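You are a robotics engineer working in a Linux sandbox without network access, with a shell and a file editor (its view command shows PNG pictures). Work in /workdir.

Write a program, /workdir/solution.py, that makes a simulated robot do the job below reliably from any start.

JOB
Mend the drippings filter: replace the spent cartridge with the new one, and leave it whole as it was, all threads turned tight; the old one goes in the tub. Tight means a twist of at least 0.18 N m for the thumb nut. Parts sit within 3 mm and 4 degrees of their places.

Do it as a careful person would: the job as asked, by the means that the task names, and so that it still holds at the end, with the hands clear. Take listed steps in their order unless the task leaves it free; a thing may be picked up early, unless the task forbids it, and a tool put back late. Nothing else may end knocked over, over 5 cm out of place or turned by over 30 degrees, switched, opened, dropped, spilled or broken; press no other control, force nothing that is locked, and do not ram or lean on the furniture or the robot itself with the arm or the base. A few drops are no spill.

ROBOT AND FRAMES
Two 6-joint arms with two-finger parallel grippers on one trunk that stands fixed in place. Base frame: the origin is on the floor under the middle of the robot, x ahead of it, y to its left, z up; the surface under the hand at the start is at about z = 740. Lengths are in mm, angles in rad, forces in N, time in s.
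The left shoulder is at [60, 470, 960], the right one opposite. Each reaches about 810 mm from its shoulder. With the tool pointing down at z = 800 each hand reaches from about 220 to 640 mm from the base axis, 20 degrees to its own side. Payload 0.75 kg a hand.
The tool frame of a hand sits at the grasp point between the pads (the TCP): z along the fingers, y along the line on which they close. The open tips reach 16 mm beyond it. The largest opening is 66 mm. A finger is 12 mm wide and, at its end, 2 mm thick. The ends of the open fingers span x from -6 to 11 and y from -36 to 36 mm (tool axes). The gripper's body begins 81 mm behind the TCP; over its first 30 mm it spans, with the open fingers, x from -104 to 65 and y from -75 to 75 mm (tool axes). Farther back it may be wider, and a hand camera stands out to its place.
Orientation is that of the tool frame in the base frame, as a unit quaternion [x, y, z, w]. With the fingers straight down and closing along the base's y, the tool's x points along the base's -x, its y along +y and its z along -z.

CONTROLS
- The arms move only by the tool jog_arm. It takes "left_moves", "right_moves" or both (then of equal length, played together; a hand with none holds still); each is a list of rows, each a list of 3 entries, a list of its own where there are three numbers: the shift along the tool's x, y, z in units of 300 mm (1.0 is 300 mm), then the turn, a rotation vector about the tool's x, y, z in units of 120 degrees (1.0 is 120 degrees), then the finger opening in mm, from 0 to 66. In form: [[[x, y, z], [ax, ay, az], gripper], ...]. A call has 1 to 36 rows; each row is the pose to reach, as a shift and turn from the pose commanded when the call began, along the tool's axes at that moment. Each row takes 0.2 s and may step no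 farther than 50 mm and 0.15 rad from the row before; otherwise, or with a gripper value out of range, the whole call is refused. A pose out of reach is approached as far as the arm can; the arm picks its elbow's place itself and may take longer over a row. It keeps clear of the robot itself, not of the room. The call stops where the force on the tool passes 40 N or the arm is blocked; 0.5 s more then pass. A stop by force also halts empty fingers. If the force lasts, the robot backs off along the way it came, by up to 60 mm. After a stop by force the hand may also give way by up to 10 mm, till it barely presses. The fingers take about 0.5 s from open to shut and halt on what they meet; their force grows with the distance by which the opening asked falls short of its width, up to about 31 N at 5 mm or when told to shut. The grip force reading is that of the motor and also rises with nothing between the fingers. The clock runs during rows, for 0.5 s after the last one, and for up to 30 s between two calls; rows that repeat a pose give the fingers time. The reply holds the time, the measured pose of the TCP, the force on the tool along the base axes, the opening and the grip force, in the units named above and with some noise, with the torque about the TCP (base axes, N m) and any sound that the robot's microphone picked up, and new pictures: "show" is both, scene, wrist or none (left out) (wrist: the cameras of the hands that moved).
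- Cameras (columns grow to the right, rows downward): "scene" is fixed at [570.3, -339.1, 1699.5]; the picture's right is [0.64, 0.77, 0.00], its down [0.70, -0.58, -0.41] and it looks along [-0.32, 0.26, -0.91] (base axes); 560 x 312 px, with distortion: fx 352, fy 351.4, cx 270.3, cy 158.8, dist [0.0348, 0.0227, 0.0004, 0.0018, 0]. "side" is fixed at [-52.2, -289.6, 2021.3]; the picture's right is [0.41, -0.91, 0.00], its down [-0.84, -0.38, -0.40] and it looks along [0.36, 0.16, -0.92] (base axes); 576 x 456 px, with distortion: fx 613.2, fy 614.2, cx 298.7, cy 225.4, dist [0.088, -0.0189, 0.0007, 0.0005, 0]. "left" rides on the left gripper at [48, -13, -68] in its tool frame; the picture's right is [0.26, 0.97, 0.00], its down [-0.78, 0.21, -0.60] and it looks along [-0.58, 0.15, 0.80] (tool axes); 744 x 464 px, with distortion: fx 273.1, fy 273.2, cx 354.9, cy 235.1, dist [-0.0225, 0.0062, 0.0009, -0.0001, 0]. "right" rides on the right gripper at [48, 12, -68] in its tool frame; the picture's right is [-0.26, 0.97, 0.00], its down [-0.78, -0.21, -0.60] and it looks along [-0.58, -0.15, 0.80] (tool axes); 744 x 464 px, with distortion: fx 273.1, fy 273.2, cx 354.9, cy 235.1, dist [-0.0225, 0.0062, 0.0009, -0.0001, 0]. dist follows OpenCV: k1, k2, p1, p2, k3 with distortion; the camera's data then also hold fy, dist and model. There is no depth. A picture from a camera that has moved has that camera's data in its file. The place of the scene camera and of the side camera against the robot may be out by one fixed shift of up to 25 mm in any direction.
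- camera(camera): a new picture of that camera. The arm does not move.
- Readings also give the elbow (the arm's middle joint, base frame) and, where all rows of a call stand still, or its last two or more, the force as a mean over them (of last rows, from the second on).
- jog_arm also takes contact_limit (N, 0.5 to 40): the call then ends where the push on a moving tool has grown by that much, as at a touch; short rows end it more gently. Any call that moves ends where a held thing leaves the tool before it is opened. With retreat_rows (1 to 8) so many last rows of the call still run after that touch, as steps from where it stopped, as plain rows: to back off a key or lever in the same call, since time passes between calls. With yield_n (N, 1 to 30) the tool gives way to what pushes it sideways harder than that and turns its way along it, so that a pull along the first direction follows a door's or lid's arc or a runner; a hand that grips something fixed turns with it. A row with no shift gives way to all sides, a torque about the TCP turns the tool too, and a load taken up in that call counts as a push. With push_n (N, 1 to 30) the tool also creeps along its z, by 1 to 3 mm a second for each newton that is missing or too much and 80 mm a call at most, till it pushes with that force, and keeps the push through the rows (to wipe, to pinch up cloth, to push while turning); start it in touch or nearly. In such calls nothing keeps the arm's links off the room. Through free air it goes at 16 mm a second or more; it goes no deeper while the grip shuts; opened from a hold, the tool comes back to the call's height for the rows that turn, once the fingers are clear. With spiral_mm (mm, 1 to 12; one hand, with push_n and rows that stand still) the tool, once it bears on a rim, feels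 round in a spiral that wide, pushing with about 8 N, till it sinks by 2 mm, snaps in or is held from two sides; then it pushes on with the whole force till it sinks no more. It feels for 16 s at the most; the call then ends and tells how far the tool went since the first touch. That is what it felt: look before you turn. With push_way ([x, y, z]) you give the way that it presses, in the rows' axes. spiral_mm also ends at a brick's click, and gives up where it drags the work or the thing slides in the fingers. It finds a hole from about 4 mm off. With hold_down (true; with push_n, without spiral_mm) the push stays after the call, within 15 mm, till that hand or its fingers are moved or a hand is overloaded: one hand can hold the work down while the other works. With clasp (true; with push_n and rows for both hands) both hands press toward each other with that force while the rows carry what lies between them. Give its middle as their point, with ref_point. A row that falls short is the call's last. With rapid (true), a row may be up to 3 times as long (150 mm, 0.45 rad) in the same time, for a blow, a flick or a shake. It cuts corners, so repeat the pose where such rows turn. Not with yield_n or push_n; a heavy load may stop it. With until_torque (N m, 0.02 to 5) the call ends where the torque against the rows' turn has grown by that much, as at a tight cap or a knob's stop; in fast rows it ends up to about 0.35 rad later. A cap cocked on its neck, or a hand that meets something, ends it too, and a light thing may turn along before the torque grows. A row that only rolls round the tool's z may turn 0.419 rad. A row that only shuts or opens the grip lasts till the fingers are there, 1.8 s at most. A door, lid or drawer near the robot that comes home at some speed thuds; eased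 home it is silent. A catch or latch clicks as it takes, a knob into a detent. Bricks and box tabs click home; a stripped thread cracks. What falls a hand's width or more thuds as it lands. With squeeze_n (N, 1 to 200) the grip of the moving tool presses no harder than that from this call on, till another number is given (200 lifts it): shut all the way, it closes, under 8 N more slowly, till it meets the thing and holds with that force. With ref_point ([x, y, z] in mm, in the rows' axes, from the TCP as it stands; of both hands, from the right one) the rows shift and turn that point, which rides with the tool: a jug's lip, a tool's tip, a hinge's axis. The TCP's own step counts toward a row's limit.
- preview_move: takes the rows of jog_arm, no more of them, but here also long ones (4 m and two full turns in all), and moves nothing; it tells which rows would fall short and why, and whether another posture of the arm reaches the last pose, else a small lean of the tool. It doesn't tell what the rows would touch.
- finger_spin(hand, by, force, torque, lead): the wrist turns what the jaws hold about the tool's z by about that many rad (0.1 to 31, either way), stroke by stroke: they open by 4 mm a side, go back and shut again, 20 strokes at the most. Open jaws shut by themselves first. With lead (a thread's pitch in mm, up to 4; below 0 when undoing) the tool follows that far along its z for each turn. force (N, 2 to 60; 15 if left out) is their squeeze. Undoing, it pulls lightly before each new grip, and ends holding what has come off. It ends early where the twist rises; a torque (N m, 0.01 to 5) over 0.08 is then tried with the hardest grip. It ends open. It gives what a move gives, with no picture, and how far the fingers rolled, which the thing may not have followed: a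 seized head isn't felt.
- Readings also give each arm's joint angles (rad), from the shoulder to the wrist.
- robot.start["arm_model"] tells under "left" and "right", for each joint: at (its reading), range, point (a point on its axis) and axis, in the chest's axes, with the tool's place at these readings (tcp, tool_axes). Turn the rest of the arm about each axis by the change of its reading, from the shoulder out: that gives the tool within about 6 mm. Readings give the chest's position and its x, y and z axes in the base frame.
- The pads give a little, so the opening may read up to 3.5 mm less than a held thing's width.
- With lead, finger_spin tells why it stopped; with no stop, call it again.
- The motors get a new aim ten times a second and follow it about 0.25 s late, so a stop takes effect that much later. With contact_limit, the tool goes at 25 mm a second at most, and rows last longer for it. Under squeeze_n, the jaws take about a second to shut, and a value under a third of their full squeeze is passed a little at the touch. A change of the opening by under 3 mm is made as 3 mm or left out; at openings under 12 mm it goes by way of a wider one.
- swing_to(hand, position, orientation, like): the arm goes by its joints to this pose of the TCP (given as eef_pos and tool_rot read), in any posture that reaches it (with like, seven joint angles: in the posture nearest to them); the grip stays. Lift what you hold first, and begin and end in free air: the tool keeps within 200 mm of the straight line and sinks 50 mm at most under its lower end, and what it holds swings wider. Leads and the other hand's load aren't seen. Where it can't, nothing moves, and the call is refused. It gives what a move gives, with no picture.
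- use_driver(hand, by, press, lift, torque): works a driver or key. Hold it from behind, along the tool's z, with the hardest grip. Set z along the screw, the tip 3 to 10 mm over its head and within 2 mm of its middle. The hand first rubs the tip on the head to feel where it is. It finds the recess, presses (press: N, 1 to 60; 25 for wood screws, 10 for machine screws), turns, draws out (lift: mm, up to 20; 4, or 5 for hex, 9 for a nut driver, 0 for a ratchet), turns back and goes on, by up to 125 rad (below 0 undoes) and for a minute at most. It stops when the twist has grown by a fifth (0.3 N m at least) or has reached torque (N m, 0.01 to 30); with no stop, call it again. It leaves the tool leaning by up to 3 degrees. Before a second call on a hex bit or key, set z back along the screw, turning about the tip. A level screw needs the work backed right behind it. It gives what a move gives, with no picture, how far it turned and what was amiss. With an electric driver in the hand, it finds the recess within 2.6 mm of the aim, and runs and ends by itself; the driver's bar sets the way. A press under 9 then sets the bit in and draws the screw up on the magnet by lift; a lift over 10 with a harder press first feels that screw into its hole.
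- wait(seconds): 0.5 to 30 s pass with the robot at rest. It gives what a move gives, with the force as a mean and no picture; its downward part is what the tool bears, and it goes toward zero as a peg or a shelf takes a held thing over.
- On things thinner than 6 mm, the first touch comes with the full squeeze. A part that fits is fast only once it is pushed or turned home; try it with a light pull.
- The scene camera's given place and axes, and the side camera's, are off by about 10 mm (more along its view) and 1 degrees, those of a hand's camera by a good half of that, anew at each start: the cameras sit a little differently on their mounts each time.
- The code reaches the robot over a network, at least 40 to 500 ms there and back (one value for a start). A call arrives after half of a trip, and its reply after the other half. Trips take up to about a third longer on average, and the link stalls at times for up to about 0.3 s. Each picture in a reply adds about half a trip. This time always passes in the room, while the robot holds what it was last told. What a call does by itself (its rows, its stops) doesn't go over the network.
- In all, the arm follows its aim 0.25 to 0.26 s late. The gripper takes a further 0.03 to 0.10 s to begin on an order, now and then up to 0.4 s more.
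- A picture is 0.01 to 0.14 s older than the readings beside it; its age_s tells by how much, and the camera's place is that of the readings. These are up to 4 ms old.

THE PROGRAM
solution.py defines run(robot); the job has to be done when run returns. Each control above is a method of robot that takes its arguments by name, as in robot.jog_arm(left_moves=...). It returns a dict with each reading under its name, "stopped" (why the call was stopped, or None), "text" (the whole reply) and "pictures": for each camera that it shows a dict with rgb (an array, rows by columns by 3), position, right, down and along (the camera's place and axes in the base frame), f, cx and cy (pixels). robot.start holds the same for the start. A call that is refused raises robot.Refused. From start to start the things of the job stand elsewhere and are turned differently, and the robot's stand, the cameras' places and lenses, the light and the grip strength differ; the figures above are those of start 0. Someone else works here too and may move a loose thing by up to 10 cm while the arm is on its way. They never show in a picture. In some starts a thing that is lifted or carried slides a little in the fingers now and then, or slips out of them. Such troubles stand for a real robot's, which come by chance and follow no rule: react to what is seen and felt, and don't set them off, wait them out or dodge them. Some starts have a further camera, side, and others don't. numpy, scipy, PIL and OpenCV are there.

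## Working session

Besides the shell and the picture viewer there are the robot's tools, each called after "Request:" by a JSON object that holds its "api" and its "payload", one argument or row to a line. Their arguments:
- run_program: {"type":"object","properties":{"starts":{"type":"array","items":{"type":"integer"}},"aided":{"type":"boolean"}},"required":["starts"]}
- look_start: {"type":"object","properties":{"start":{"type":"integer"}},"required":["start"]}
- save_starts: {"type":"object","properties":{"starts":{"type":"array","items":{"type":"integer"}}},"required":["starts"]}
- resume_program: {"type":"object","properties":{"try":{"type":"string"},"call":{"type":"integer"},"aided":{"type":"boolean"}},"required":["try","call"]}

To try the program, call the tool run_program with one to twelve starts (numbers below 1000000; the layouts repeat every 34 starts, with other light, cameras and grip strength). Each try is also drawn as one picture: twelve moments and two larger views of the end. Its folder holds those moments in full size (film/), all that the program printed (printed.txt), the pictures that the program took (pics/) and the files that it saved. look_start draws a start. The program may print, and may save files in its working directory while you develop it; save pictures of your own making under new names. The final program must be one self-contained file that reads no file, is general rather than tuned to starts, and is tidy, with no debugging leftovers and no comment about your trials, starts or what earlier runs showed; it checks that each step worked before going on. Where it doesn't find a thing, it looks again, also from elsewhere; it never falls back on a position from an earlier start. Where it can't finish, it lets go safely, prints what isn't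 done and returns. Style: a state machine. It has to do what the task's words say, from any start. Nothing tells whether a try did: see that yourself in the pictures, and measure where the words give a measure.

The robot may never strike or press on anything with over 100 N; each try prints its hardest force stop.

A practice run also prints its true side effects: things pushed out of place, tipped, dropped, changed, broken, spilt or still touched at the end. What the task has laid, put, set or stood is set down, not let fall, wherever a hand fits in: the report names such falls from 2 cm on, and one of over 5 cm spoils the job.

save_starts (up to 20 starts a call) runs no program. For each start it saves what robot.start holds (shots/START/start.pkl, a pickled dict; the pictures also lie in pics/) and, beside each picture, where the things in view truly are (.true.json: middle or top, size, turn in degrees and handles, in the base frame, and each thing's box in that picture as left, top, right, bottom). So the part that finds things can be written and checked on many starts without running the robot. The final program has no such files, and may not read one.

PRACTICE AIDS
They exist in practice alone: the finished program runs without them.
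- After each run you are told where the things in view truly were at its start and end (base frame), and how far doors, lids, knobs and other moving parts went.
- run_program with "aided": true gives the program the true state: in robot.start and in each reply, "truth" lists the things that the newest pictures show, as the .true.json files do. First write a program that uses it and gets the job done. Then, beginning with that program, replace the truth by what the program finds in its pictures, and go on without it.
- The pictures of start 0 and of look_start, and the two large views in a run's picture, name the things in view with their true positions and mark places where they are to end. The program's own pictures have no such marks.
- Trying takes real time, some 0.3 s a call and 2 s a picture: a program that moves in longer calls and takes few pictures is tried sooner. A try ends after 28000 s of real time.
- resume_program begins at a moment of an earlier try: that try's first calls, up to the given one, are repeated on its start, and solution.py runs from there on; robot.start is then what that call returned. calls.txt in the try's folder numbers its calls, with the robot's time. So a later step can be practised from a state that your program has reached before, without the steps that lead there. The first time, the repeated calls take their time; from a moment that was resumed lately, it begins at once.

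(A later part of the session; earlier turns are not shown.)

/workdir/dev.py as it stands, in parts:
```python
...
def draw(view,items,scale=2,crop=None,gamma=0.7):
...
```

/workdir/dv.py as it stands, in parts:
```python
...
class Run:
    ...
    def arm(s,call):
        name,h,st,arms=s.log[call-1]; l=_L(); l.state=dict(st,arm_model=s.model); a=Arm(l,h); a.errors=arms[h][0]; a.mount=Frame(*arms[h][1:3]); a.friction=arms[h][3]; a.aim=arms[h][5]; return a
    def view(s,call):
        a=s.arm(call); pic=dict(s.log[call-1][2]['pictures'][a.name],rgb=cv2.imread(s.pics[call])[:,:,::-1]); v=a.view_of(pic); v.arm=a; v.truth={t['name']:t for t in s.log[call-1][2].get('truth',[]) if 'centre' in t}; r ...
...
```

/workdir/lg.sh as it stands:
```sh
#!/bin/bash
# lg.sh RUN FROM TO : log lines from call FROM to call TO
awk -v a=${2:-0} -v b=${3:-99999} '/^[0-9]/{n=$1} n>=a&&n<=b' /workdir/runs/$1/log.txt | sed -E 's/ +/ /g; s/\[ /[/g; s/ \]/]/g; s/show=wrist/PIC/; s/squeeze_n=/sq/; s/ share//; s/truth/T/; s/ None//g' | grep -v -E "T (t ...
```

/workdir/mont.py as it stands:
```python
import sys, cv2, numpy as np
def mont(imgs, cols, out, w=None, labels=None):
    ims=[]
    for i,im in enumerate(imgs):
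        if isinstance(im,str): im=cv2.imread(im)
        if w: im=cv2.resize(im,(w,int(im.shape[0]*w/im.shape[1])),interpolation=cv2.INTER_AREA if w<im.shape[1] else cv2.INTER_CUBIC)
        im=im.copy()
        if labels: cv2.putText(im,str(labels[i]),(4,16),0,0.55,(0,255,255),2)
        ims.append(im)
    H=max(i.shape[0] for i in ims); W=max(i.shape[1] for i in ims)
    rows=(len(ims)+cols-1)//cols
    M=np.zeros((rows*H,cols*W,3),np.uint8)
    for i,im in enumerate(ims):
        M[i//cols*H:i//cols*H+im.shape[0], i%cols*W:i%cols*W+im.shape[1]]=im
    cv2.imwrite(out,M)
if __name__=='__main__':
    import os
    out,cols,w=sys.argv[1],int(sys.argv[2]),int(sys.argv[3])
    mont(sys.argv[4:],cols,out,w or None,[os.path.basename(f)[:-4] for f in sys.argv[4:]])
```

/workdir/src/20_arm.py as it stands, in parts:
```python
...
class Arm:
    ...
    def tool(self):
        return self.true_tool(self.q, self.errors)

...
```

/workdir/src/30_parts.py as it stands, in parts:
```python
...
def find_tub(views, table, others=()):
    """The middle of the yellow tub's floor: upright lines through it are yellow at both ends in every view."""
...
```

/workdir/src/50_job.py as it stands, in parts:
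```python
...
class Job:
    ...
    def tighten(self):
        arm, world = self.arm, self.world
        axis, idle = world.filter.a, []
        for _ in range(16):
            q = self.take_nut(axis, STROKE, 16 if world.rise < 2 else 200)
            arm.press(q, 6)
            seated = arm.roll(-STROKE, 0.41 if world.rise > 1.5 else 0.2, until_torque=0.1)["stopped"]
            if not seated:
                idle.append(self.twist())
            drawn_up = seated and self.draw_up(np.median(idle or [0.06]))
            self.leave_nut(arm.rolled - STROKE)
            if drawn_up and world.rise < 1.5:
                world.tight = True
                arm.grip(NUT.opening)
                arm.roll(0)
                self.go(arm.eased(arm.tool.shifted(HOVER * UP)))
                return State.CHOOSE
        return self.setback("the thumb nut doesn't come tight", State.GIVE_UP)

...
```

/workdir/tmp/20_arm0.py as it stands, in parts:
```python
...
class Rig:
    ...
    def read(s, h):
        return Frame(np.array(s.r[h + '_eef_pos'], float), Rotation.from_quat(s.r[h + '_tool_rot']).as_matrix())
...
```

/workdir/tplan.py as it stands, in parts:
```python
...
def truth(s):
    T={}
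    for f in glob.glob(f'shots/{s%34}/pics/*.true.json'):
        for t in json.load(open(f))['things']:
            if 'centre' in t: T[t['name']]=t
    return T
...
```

```bash
cd /workdir && F='T \(hop\|str\|fil\|new\|spent\|clamp\)'; ./lg.sh 024_start0 143 160 | grep -v "$F"; echo; ./lg.sh 024_start5 202 210; echo; ./lg.sh 024_start12 433 440; grep "truth hopper" runs/024_start12/log.txt | tail -4; echo; grep -E "truth (dripp.*crock)" runs/024_start5/log.txt | cut -c1-80| uniq | head -20
```

```text
143 l 2 sq200 t 258.3 [385.2 40.7 896.1] [0.5 -0.2] F [4 -4 0] Tz -0.04 roll -2.59 gap 26.9 
144 l 2 t 259.4 [385.3 40.6 895.8] [0.6 -0.3] F [11 -15 15] Tz -0.03 roll -2.59 gap 26.9 
145 l 13 t 262.7 [385.5 41.1 895.6] [0.7 -0.4] F [-6 8 3] Tz -0.02 roll 2.59 gap 25.2 
146 l 1 PIC t 263.6 [385.5 41.1 895.5] [0.7 -0.4] F [-3 4 5] Tz -0.03 roll 2.59 gap 25.2 
 T thumb nut [397.0, 43.0, 892.0] -132.0 0
 fit see_filter 0.66/300 [385. 40.4 826.7] [0.1 0.2] moved [-0.1 0.1 0.1] 
 fit see 0.52/89 [385.4 40.2 884.2] [0.1 0.6] moved [0.3 -0.3 0.2] 
147 l 1 t 265.0 [385.6 41.2 895.6] [0.7 -0.4] F [-5 6 -1] Tz 0.03 roll 2.60 gap 25.2 
148 l 2 sq200 t 266.3 [385.6 41.1 896.] [0.7 -0.4] F [-3 5 -3] Tz -0.01 roll 2.60 gap 38.2 
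149 l 13 t 269.6 [385.5 40.9 896.5] [0.6 -0.5] F [3 -3 0] Tz -0.03 roll -2.59 gap 38.2 
150 l 2 sq200 t 271.2 [385.4 40.8 896.] [0.6 -0.5] F [4 -7 0] Tz -0.01 roll -2.60 gap 25.6 
151 l 2 t 272.3 [385.7 40.6 895.6] [0.7 -0.7] F [10 -14 16] Tz 0.0 roll -2.60 gap 25.6 
152 l 13 t 275.8 [385.8 40.7 895.3] [0.7 -0.6] F [6 -8 13] Tz -0.07 roll 2.59 gap 25.2 
153 l 1 PIC t 276.7 [385.8 40.7 895.3] [0.7 -0.6] F [4 -4 11] Tz -0.06 roll 2.60 gap 25.2 
 T thumb nut [397.0, 43.0, 893.0] 168.0 0
 fit see_filter 0.66/300 [385.2 40.2 826.7] [0.1 0.1] moved [0.2 -0.1 -0.] 
 fit see 0.45/90 [385. 42.7 882.5] [0.1 1.] moved [-0.4 2.4 -2.4] BAD
154 l 1 t 278.1 [385.8 40.8 895.5] [0.7 -0.6] F [-3 2 0] Tz -0.04 roll 2.60 gap 25.0 
== SETBACK the thumb nut isn't in sight
== RECOVER thumb nut rise 6.2
== GIVE_UP thumb nut rise 6.2
== cpu 19.15

202 r 1 PIC t 345.7 [284.1 -70.2 925.6] [0.9 0.4] F [1 0 4] Tz -0.03 roll 0.01 gap 42.0 
 fit see_filter 0.69/333 [286.6 -71.8 826.5] [0.1 0.4] moved [0.2 -0.5 0.1] 
 fit see 0.39/190 [287.3 -72. 867.2] [0.6 0.6] moved [0.7 -0.5 0.7] BAD
== SETBACK the clamp disc isn't where it was
== SEARCH clamp disc rise 6.2
== SETBACK not found
== GIVE_UP clamp disc rise 6.2
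== cpu 22.04

433 l 13 t 860.0 [432.1 462.9 886.3] [0.1 -0.] F [1 0 5] Tz 0.03 roll -0.13 gap 31.5 
434 l 1 PIC t 861.2 [431.9 463.1 885.8] [-0. -0.] F [2 -2 5] Tz 0.0 roll -0.13 gap 31.5 
 T hopper sleeve [509.0, 447.0, 795.0] -151.0 0
 fit see 0.08/232 [422.3 390.1 747.7] [0. 0.3] moved [-0. -19.6 5.4] BAD
== SETBACK the hopper sleeve isn't where it was
== SEARCH hopper sleeve rise 0.0
== SETBACK not found
== GIVE_UP hopper sleeve rise 0.0
== cpu 44.98
      truth hopper sleeve [397.0, 121.0, 956.0] -156.0 1
      truth hopper sleeve [414.0, 416.0, 814.0] -150.0 1
      truth hopper sleeve [415.0, 417.0, 795.0] -150.0 0
      truth hopper sleeve [509.0, 447.0, 795.0] -151.0 0

      truth drippings crock [305.0, -70.0, 816.0] -81.0 0
      truth drippings crock [303.0, -71.0, 816.0] -79.0 0
      truth drippings crock [301.0, -71.0, 816.0] -78.0 0
      truth drippings crock [298.0, -72.0, 816.0] -75.0 0
      truth drippings crock [297.0, -72.0, 816.0] -75.0 0
```

```bash
cd /workdir && python3 -c "
exec(open('dv.py').read())
a=[]
for n,c in (('024_start0',153),('024_start5',202),('024_start12',434)):
    r=Run(n); a.append(draw(r.view(c),[(f['shape'],f['place'],f['others']) for f in r.fits if f['call']==c],1))
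mont(a,2,'tmp/m.png')"
```

```text
(no output)
```

View /workdir/tmp/m.png

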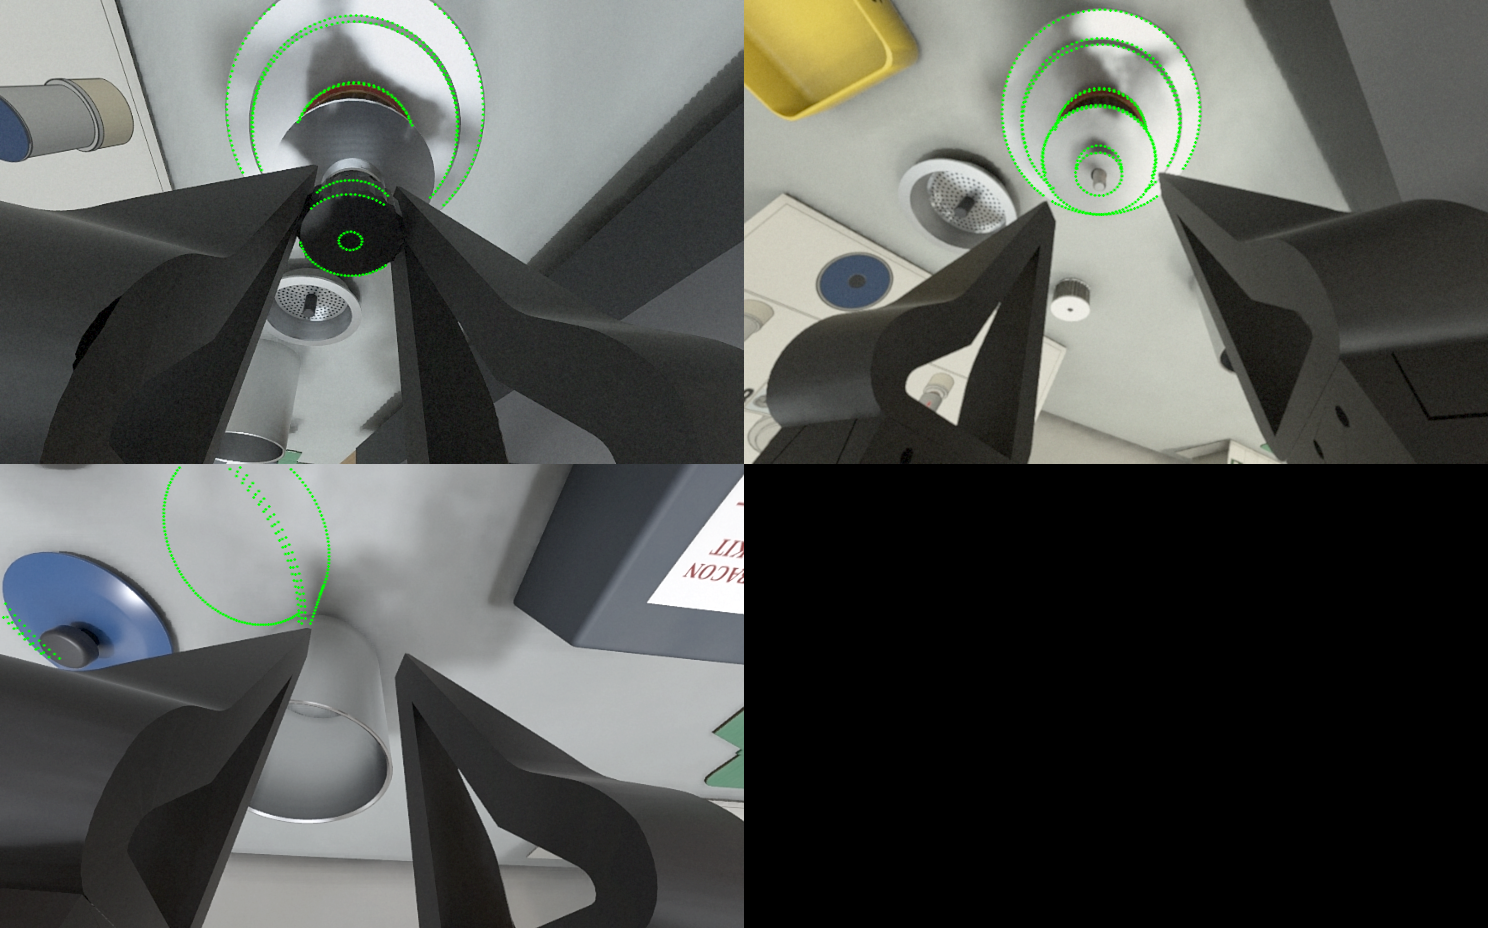

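```bash
cd /workdir && F='T \(hop\|str\|fil\|new\|spent\|clamp\|thumb\)'; grep -n "== UNSCREW" -A1 runs/024_start5/log.txt | cut -c1-60; ./lg.sh 024_start5 93 128 130| grep -v "$F"
```

```text
164:== UNSCREW thumb nut rise -0.4
165-91 r 2 squeeze_n=200 t 174.2 [297.1 -66.4 910.7] [-0.3 -
93 r 3 t 177.6 [295.8 -68.8 893.3] [-0. -0.1] F [1 4 6] Tz 0.03 roll 2.60 gap 38.0 
94 r 1 t 178.5 [295.1 -70.1 891.3] [-0.3 -0.6] F [-6 -8 -1] Tz -0.03 roll 2.59 gap 38.0 
95 r 2 sq200 t 179.8 [294.8 -70. 891.1] [-0.5 -0.5] F [-4 -5 2] Tz -0.03 roll 2.59 gap 25.6 
96 r 2 t 180.8 [294.6 -70.3 891.1] [-0.5 -0.4] F [8 15 20] Tz 0.0 roll 2.59 gap 25.6 
97 r 3 t 182.1 [294.8 -70.2 891.1] [-0.4 -0.3] F [4 8 18] Tz -0.05 roll 2.31 gap 25.5 
98 r 2 t 183.2 [294.8 -70.2 891.] [-0.4 -0.5] F [-3 -6 6] Tz -0.13 roll 2.30 gap 25.5 
99 r 12 t 186.4 [294.2 -69.7 891.5] [-0.4 -0.5] F [4 8 15] Tz -0.02 roll -2.59 gap 25.4 
100 r 1 PIC t 187.2 [294.2 -69.7 891.5] [-0.4 -0.5] F [5 10 16] Tz 0.01 roll -2.59 gap 25.4 
 fit see_filter 0.63/335 [294.2 -69. 826.9] [-0.6 -0.1] moved [-0.4 0.7 0.3] 
 fit see 0.55/78 [294.3 -69.4 879.1] [-0.5 -0.] moved [0.6 -0.3 -0.2] 
101 r 1 t 188.4 [294.1 -69.7 891.7] [-0.3 -0.5] F [3 4 0] Tz 0.02 roll -2.59 gap 25.4 
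102 r 2 sq200 t 189.7 [294.1 -69.6 891.7] [-0.2 -0.4] F [3 5 0] Tz -0.02 roll -2.59 gap 38.4 
103 r 13 t 193.1 [294.5 -69.2 891.9] [-0.2 -0.3] F [5 8 1] Tz 0.06 roll 2.59 gap 38.4 
104 r 2 sq200 t 194.4 [294.5 -69.3 891.9] [-0.2 -0.3] F [1 2 -1] Tz 0.0 roll 2.60 gap 25.7 
105 r 2 t 195.5 [294.5 -69.4 891.8] [-0.3 -0.3] F [3 6 13] Tz 0.01 roll 2.60 gap 25.7 
106 r 13 t 198.7 [294.7 -69.5 892.3] [-0.1 -0.2] F [-1 0 10] Tz -0.02 roll -2.59 gap 25.6 
107 r 1 PIC t 199.6 [294.7 -69.5 892.3] [-0.1 -0.2] F [-1 2 11] Tz -0.04 roll -2.59 gap 25.6 
 fit see_filter 0.64/333 [294.1 -69.1 826.4] [-0.8 -0.4] moved [-0.1 -0.1 -0.5] 
 fit see 0.52/78 [294.4 -69.4 880.3] [-0.8 -0.3] moved [1. 0.1 0.8] 
108 r 1 t 200.8 [294.7 -69.4 892.4] [-0.1 -0.2] F [3 6 3] Tz -0.06 roll -2.59 gap 25.5 
109 r 2 sq200 t 201.9 [295.3 -68.9 892.5] [-0. -0.] F [4 6 0] Tz 0.0 roll -2.59 gap 37.4 
110 r 13 t 205.2 [294.9 -69.6 892.7] [0. -0.3] F [0 -1 -1] Tz -0.02 roll 2.59 gap 37.4 
111 r 2 sq200 t 206.5 [294.6 -69.5 892.8] [0. -0.3] F [3 6 0] Tz -0.02 roll 2.60 gap 25.7 
112 r 2 t 207.6 [294.7 -69.4 892.6] [0.1 -0.2] F [6 9 17] Tz 0.01 roll 2.60 gap 25.7 
113 r 13 t 210.8 [294.7 -69.7 893.] [0.2 -0.2] F [2 4 11] Tz -0.01 roll -2.59 gap 25.6 
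114 r 1 PIC t 211.7 [294.7 -69.7 893.] [0.2 -0.2] F [3 4 12] Tz -0.09 roll -2.59 gap 25.6 
 fit see_filter 0.63/332 [294.2 -69.3 826.6] [-0.8 -0.3] moved [0.1 -0.1 0.2] 
 fit see 0.48/81 [291.7 -70.6 878.2] [-1.6 -0.5] moved [-1.7 -1.1 -3.1] 
115 r 1 t 212.9 [294.7 -69.6 893.1] [0.2 -0.1] F [6 11 6] Tz 0.01 roll -2.60 gap 25.6 
116 r 2 sq200 t 214.0 [295. -69.8 893.1] [0.2 -0.] F [1 2 -1] Tz 0.01 roll -2.60 gap 37.6 
117 r 13 t 217.3 [295.5 -69.6 893.3] [0.3 -0.] F [2 2 0] Tz 0.01 roll 2.58 gap 37.6 
118 r 1 t 218.2 [292.5 -71. 891.6] [-0.7 -0.5] F [-5 -7 0] Tz 0.0 roll 2.57 gap 37.6 
119 r 1 t 219.1 [292. -70.8 891.9] [-0.8 -0.4] F [-4 -5 -3] Tz 0.02 roll 2.58 gap 37.6 
120 r 2 sq200 t 220.3 [293.3 -71.1 891.8] [-0.6 -0.4] F [5 6 0] Tz -0.02 roll 2.58 gap 25.2 
121 r 2 t 221.4 [294.6 -71.1 891.4] [-0.5 -0.2] F [7 10 10] Tz 0.08 roll 2.58 gap 25.2 
122 r 13 t 224.8 [291.7 -70.7 891.7] [-0.7 -0.5] F [-3 0 13] Tz -0.08 roll -2.60 gap 25.2 
123 r 1 PIC t 225.7 [291.7 -70.7 891.8] [-0.7 -0.4] F [0 2 15] Tz 0.0 roll -2.60 gap 25.1 
 T drippings crock [303.0, -71.0, 816.0] -79.0 0
 fit see_filter 0.63/329 [292.3 -69.6 826.6] [-0.9 -0.2] moved [-1.9 -0.3 -0.1] 
 fit see 0.53/77 [289.6 -71.1 878.7] [-1.4 -0.6] moved [-1.9 -1.3 -0.3] 
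124 r 1 t 226.9 [291.5 -70.7 891.9] [-0.8 -0.5] F [3 6 2] Tz 0.04 roll -2.60 gap 25.1 
125 r 2 sq200 t 228.2 [291.7 -70.6 892.] [-0.7 -0.4] F [3 6 -1] Tz 0.01 roll -2.60 gap 38.1 
126 r 13 t 231.5 [292.2 -71.4 892.2] [-0.7 -0.5] F [-1 -2 0] Tz 0.0 roll 2.59 gap 38.1 
127 r 1 t 232.4 [291.4 -70.8 892.5] [-0.7 -0.5] F [2 2 -2] Tz 0.02 roll 2.59 gap 38.1 
128 r 1 t 233.3 [291.3 -70.7 892.6] [-0.7 -0.5] F [2 2 -1] Tz 0.05 roll 2.59 gap 38.1 
```

```bash
cd /workdir && grep -E "^[0-9]|^==" runs/024_start12/log.txt | awk '/^[0-9]/{n=$1} /^==/{print n, $0}' | sed -n '24,60p' | cut -c1-100 | paste - - | cut -c1-200; F='T \(hop\|str\|fil\|spent\)'; ./lg.sh 024_start12 253 280 130| grep -v "$F"
```

```text
178 == CHOOSE rise 6.2	178 == APPROACH clamp disc left 0 yaw -46 18 TABLE [568. 456. 740.] rise 6.2
182 == GRASP clamp disc rise 6.2	186 == SET_DOWN clamp disc rise 6.2
191 == RELEASE clamp disc rise 6.2	195 == CHOOSE rise 6.2
195 == APPROACH spent cartridge left 30 yaw -86 -71 TUB [ 280. -172.  744.] rise 6.2	199 == GRASP spent cartridge rise 6.2
204 == SET_DOWN spent cartridge rise 6.2	211 == RELEASE spent cartridge rise 6.2
215 == CHOOSE rise 6.2	215 == APPROACH new cartridge right 0 yaw 25 102 TABLE [296. -24. 740.] rise 6.2
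220 == GRASP new cartridge rise 6.2	225 == SET_DOWN new cartridge rise 6.2
230 == RELEASE new cartridge rise 6.2	234 == CHOOSE rise 6.2
234 == APPROACH new cartridge left 0 yaw -84 -46 FILTER [400. 112. 834.] rise 6.2	239 == GRASP new cartridge rise 6.2
243 == MOUNT new cartridge rise 6.2	259 == RELEASE new cartridge rise 6.2
263 == CHOOSE rise 6.2	263 == APPROACH clamp disc left 0 yaw 18 -46 FILTER [400. 113. 867.] rise 6.2
267 == GRASP clamp disc rise 6.2	272 == MOUNT clamp disc rise 6.2
282 == RELEASE clamp disc rise 6.2	286 == CHOOSE rise 6.2
286 == APPROACH thumb nut left 0 yaw -10 -46 FILTER [400. 113. 880.] rise 6.2	290 == GRASP thumb nut rise 6.2
294 == MOUNT thumb nut rise 6.2	300 == RELEASE thumb nut rise 6.2
304 == CHOOSE rise 6.3	304 == APPROACH thumb nut left 0 yaw -46 -46 FILTER [400. 113. 879.] rise 6.3
308 == TIGHTEN thumb nut rise 6.3	430 == CHOOSE rise 0.0
430 == APPROACH hopper sleeve left 0 yaw -9 -16 FILTER [400. 114. 820.] rise 0.0	434 == SETBACK the hopper sleeve isn't where it was
434 == SEARCH hopper sleeve rise 0.0	
253 l 1 t 529.2 [402.4 110.5 912.8] [-1.6 0.6] F [-10 8 0] Tz 0.09 roll -0.00 gap 51.3 
254 l 3 t 530.8 [403. 110.4 902.2] [-0.4 0.] F [12 -12 0] Tz 0.02 roll -0.00 gap 51.3 
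255 l 3 t 532.5 [403.4 110.1 891.] [-0.2 0.2] F [1 -1 4] Tz -0.01 roll 0.00 gap 51.3 
256 l 3 t 534.1 [402.8 110.2 879.8] [-0.3 -0.] F [2 -1 5] Tz 0.0 roll 0.00 gap 51.3 
257 l 3 t 535.8 [402.6 110.3 868.7] [-0.3 -0.] F [1 -2 5] Tz 0.01 roll 0.00 gap 51.3 
258 l 3 t 537.4 [403.5 109.8 861.4] [-0.1 -0.] F [5 -4 15] Tz 0.01 roll 0.00 gap 51.3 
259 l 3 t 539.0 [403.8 109.7 861.5] [0. -0.2] F [2 -1 21] Tz 0.04 roll 0.00 gap 51.3 
== RELEASE new cartridge rise 6.2
260 l 1 t 540.3 [403.6 109.6 862.2] [0. -0.2] F [-7 7 -4] Tz -0.02 roll 0.00 gap 51.3 
261 l 2 sq200 t 542.5 [403.9 109.7 862.8] [-0. -0.1] F [2 -2 2] Tz 0.04 roll 0.00 gap 66.1 
262 l 4 t 544.3 [403.6 109.3 906.1] [-0. -0.2] F [1 -1 -6] Tz 0.01 roll 0.00 gap 66.1 
263 l 1 PIC t 545.5 [403.6 108.7 907.2] [0. -0.4] F [2 -4 -5] Tz 0.03 roll 0.00 gap 66.1 
 T new cartridge [399.0, 119.0, 851.0] -165.0 0
 fit see_filter 0.69/373 [399.7 113. 827.5] [0.4 -0.4] moved [0.3 -0.4 0.3] 
 fit see 0.73/219 [400.1 112.7 834.2] [-0.1 -0.3] moved [0.4 -0.2 0.7] 
== CHOOSE rise 6.2
== APPROACH clamp disc left 0 yaw 18 -46 FILTER [400. 113. 867.] rise 6.2
264 l 16 t 550.3 [573.3 456.5 803.6] [-0.6 -0.3] F [-16 0 1] Tz 0.0 roll 0.35 gap 42.2 
265 l 1 PIC t 551.6 [573.7 457. 802.7] [-0.6 -0.3] F [-15 -1 2] Tz 0.04 roll 0.35 gap 42.2 
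 fit see 0.74/200 [569.5 455.6 742.5] [0.2 0.6] moved [0.1 0.1 0.2] 
266 l 3 t 554.1 [573.4 456.8 777.6] [-0.3 -0.5] F [4 1 3] Tz 0.03 roll 0.35 gap 42.2 
267 l 1 PIC t 555.2 [573.2 456.8 777.1] [-0.3 -0.6] F [3 -1 3] Tz 0.02 roll 0.34 gap 42.2 
 fit see 0.64/219 [569.7 455.8 742.6] [-0.1 0.1] moved [0.2 0.2 0.1] 
== GRASP clamp disc rise 6.2
268 l 3 t 557.3 [573. 457.7 761.9] [0.1 -0.2] F [3 0 6] Tz 0.02 roll 0.35 gap 42.2 
269 l 1 t 558.5 [573. 457.5 761.7] [0.2 -0.2] F [7 0 2] Tz 0.06 roll 0.34 gap 42.2 
270 l 2 sq200 t 560.1 [573.2 457.2 761.9] [0.3 -0.4] F [10 0 0] Tz 0.0 roll 0.34 gap 20.9 
271 l 4 t 561.9 [573.4 456.7 784.3] [0.1 -0.6] F [2 0 -8] Tz -0.01 roll 0.33 gap 20.9 
272 l 1 PIC t 563.1 [573.6 456.8 785.1] [0.1 -0.6] F [2 0 -8] Tz 0.0 roll 0.33 gap 20.9 
 T clamp disc [562.0, 465.0, 770.0] -90.0 1
 fit see_held 0.59/193 [570.5 455.7 765.7] [-0.1 0.9] moved [0.5 0.4 -0.1] 
== MOUNT clamp disc rise 6.2
273 l 16 t 568.0 [401.1 109.4 928.5] [0.1 0.4] F [2 -2 4] Tz 0.04 roll 0.01 gap 20.9 
274 l 1 PIC t 569.3 [400.8 109.3 927.7] [0. 0.5] F [2 0 3] Tz 0.06 roll 0.01 gap 20.9 
 T clamp disc [397.0, 118.0, 914.0] -154.0 0
 fit see_held 0.64/195 [398.7 111.9 908.3] [0. -0.5] moved [0.1 -0.1 -0.1] 
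 fit see_filter 0.77/257 [399.7 113.2 827.5] [0.6 -0.8] moved [0. 0.2 0.] 
275 l 3 t 571.6 [403. 110.2 914.4] [-0.5 0.6] F [2 -2 4] Tz 0.01 roll 0.00 gap 20.9 
276 l 1 t 572.9 [402.2 109.5 914.1] [-0.6 0.4] F [-5 4 -4] Tz -0.03 roll 0.01 gap 20.9 
277 l 1 t 574.1 [402.7 110. 914.2] [-0.5 0.6] F [7 -7 0] Tz 0.01 roll 0.01 gap 20.9 
278 l 1 PIC t 575.3 [402.8 110. 913.7] [-0.5 0.6] F [6 -7 1] Tz -0.02 roll 0.01 gap 20.9 
 T clamp disc [399.0, 119.0, 900.0] -154.0 1
 fit see_held 0.67/194 [400.6 112.6 894.2] [0.3 -0.7] moved [0. -0. -0.] 
 fit see_filter 0.74/276 [399.9 113.2 827.3] [0.6 -0.7] moved [0.1 0. -0.2] 
279 l 1 t 577.0 [403.8 109.7 910.3] [-0.5 0.6] F [-4 5 5] Tz -0.06 roll 0.01 gap 20.9 
280 l 3 t 578.7 [402.1 110. 899.] [-1. 0.6] F [1 -2 4] Tz 0.05 roll 0.00 gap 20.9 
```

```bash
cd /workdir && ./lg.sh 024_start12 308 430 175 | grep -E "until|T thumb|T drip" | sed 's/until_torque/ut/' | cut -c1-175; ./lg.sh 024_start12 395 430 130 | grep -v "fit\| T " | awk '{printf "%s %s Tz %s roll %s gap %s; ", $1,$3,$(NF-4),$(NF-2),$NF}'
```

```text
315 l 13 ut=0.1 t 643.2 [400.6 112.9 899.6] [-0.4 -0.] F [6 -7 13] Tz 0.04 roll -2.58 gap 27.0 
 T thumb nut [398.0, 119.0, 893.0] 71.0 0
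322 l 13 ut=0.1 t 661.2 [400.7 112.9 898.8] [-0.3 -0.1] F [0 1 10] Tz 0.05 roll -2.59 gap 27.4 
 T thumb nut [398.0, 119.0, 892.0] 135.0 0
329 l 13 ut=0.1 t 678.9 [401.1 112.8 897.8] [-0.2 -0.3] F [5 -4 12] Tz 0.02 roll -2.59 gap 27.0 
 T thumb nut [398.0, 119.0, 891.0] -162.0 0
337 l 13 ut=0.1 t 696.6 [401.2 112.8 892.9] [-0.7 -0.3] F [-1 2 6] Tz 0.06 roll -2.59 gap 25.1 
 T thumb nut [398.0, 119.0, 890.0] -94.0 0
347 l 13 ut=0.1 t 717.9 [402. 112.6 896.5] [-0.5 -0.4] F [-5 5 6] Tz 0.02 roll -2.59 gap 26.6 
 T thumb nut [398.0, 119.0, 889.0] -30.0 0
356 l 13 ut=0.1 t 736.1 [401.2 112.9 891.5] [-0.9 -0.3] F [0 -1 5] Tz 0.05 roll -2.58 gap 25.1 
 T thumb nut [398.0, 119.0, 888.0] 31.0 0
366 l 26 ut=0.1 t 759.2 [401.4 112.7 890.5] [-0.9 -0.4] F [-2 4 5] Tz 0.09 roll -2.59 gap 25.1 
 T thumb nut [398.0, 119.0, 888.0] 91.0 0
375 l 27 ut=0.1 t 778.0 [399.9 113.3 894.2] [-0.9 -0.6] F [4 -3 1] Tz -0.17 roll 0.30 gap 27.0 stopped in row 13 (left hand): the torque grew by the amount asked; th
 T drippings crock [398.0, 120.0, 816.0] -156.0 0
 T thumb nut [398.0, 120.0, 887.0] -80.0 0
395 2 Tz 0.11 roll 0.05 gap 26.6; 396 1 Tz 0.21 roll 0.03 gap 26.6; 397 2 Tz 0.14 roll 0.03 gap 26.6; 398 1 Tz 0.18 roll -0.01 gap 26.6; 399 2 Tz 0.11 roll -0.01 gap 26.6; 400 1 Tz 0.19 roll -0.03 gap 26.6; 401 2 Tz 0.17 roll -0.03 gap 26.6; 402 1 Tz 0.17 roll -0.06 gap 26.6; 403 2 Tz 0.08 roll -0.07 gap 26.6; 404 1 Tz 0.28 roll -0.08 gap 26.6; 405 2 Tz 0.13 roll -0.09 gap 26.6; 406 1 Tz 0.22 roll -0.12 gap 26.6; 407 2 Tz 0.16 roll -0.13 gap 26.6; 408 1 Tz 0.28 roll -0.14 gap 26.6; 409 2 Tz 0.18 roll -0.16 gap 26.6; 410 1 Tz 0.32 roll -0.18 gap 26.6; 411 2 Tz 0.19 roll -0.18 gap 26.6; 412 1 Tz 0.27 roll -0.21 gap 26.6; 413 2 Tz 0.18 roll -0.22 gap 26.6; 414 1 Tz 0.26 roll -0.24 gap 26.6; 415 2 Tz 0.19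 roll -0.24 gap 26.6; 416 1 Tz 0.26 roll -0.27 gap 26.6; 417 2 Tz 0.16 roll -0.28 gap 26.6; 418 1 Tz 0.32 roll -0.30 gap 26.6; 419 2 Tz 0.22 roll -0.31 gap 26.6; 420 1 Tz 0.34 roll -0.33 gap 26.6; 421 2 Tz 0.2 roll -0.34 gap 26.6; 422 1 Tz 0.38 roll -0.35 gap 26.6; 423 2 Tz 0.25 roll -0.36 gap 26.6; 424 1 Tz 0.4 roll -0.38 gap 26.6; 425 2 Tz 0.33 roll -0.39 gap 26.6; 426 1 Tz 0.23 roll -0.39 gap 26.6; 427 1 Tz -0.22 roll -0.39 gap 26.6; 428 2 Tz -0.04 roll -0.39 gap 41.4; 429 1 Tz 0.0 roll 0.01 gap 41.4; 430 3 Tz 0.01 roll 0.02 gap 41.4; == rise Tz == CHOOSE rise 0.0 roll CHOOSE gap 0.0; == hopper Tz [400. roll 820.] gap 0.0; 
```

```bash
cd /workdir && grep RES runs/019_start0/log.txt | cut -c1-200 | sed -E 's/ +/ /g' | tail -32 | cut -c1-150 | awk 'NR<=14 || NR%4==0'; ./lg.sh 024_start12 376 395 130 | grep -v "fit\| T " | awk '{printf "%s %s Tz %s roll %s; ", $1,$3,$(NF-4),$(NF-2)}'
```

```text
RES 1 F [ 9.9 -10.5 15.7] [-2.5 0.7 9.2] Tz 0.05 0.05 roll -2.59 rise 4.71 [397.0, 44.0, 892.0] -20.0 -110.0 [397.0, 44.0, 816.0]
RES 2 F [ 5.2 -5.8 14.9] [ 5.9 -6.4 14.4] Tz 0.0 0.07 roll -2.6 rise 4.04 [397.0, 44.0, 891.0] 42.0 -110.0 [397.0, 44.0, 816.0]
RES 3 F [ 4.9 -4.8 14.7] [ 3. -1.8 9.9] Tz 0.04 0.03 roll -2.6 rise 2.96 [397.0, 44.0, 890.0] 106.0 -110.0 [397.0, 44.0, 816.0]
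RES 4 F [ 1.1 -3.1 11.6] [ 3.3 -2.8 7.8] Tz 0.04 0.05 roll -2.6 rise 2.15 [397.0, 44.0, 889.0] 172.0 -110.0 [397.0, 44.0, 816.0]
RES 5 F [-0.3 -0.4 11.5] [-2. 2.8 7.6] Tz -0.01 0.05 roll -2.6 rise 1.06 [397.0, 44.0, 888.0] -126.0 -110.0 [397.0, 44.0, 816.0]
RES 6 F [ 9.4 -11.1 15.6] [ 3.7 -5. 11. ] Tz 0.03 0.05 roll -2.6 rise 0.14 [397.0, 44.0, 888.0] -65.0 -110.0 [397.0, 44.0, 816.0]
RES 7 F [ 13.5 -15.3 15. ] [-0.7 2.4 0. ] Tz -0.44 -0.36 roll 0.1 rise 0.69 stopped in row 14 (left hand): the torque grew by the amount asked; the co
RES F [ 0.7 -1.8 1.1] Tz 0.17 roll 0.05 0.1 147.0 -110.0 -110.0 False
RES F [-2.2 2.5 0.2] Tz 0.28 roll 0.01 0.07 146.0 -110.0 -110.0 False
RES F [-3.3 3.9 -0.1] Tz 0.36 roll -0.03 0.04 146.0 -110.0 -110.0 False
RES F [-2.6 2.7 0.2] Tz 0.42 roll -0.07 -0.0 145.0 -111.0 -111.0 False
RES F [-3. 3.1 0.2] Tz 0.43 roll -0.11 -0.04 144.0 -111.0 -111.0 False
RES F [-3.9 2.8 0.2] Tz 0.42 roll -0.15 -0.08 143.0 -111.0 -112.0 False
RES F [-8.9 11. 0.1] Tz 0.41 roll -0.19 -0.12 142.0 -112.0 -112.0 False
RES F [-4. 5.7 -0.8] Tz 0.37 roll -0.27 -0.2 141.0 -113.0 -113.0 False
RES F [ 2.6 -2.9 2.9] Tz 0.26 roll -0.43 -0.37 138.0 -113.0 -114.0 False
RES F [-11.4 15.1 -3.8] Tz 0.15 roll -0.59 -0.54 138.0 -114.0 -114.0 False
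RES F [ 7.9 -11.3 3.6] Tz 0.35 roll -0.75 -0.68 136.0 -114.0 -114.0 False
RES F [-9.8 12.5 -0.4] Tz 0.35 roll -0.91 -0.84 130.0 -119.0 -119.0 False
376 2 Tz -0.1 roll 0.30; 377 2 Tz -0.08 roll 0.31; 378 1 Tz 0.13 roll 0.30; 379 2 Tz 0.13 roll 0.29; 380 1 Tz 0.07 roll 0.26; 381 2 Tz 0.11 roll 0.26; 382 1 Tz 0.17 roll 0.24; 383 2 Tz 0.14 roll 0.23; 384 1 Tz 0.15 roll 0.21; 385 2 Tz 0.11 roll 0.21; 386 1 Tz 0.14 roll 0.18; 387 2 Tz 0.13 roll 0.18; 388 1 Tz 0.16 roll 0.15; 389 2 Tz 0.14 roll 0.15; 390 1 Tz 0.12 roll 0.11; 391 2 Tz 0.06 roll 0.11; 392 1 Tz 0.18 roll 0.09; 393 2 Tz 0.14 roll 0.09; 394 1 Tz 0.14 roll 0.05; 395 2 Tz 0.11 roll 0.05; 
```

```bash
cd /workdir && cat > tmp/t.py <<'EOF'
exec(open('dv.py').read())
r=Run('024_start12'); a=[]
for c in [c for c in r.pics if 204<c<=215]:
    v=r.view(c); fs=[f for f in r.fits if f['call']==c]; print(c,v.arm.tool.p,find_tub([v],740,[(f['shape'],f['place']) for f in fs]),v.truth.get('tub',{}).get('centre')); a.append(draw(v,[(f['shape'],f['place'],f['others']) for f in fs],1))
mont(a,2,'tmp/m.png',560)
EOF
python3 tmp/t.py
```

```text
206 [ 279.3  -171.72  830.66] None [280.0, -168.0, 760.0]
215 [ 281.79 -179.69  819.28] None [280.0, -169.0, 760.0]
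```

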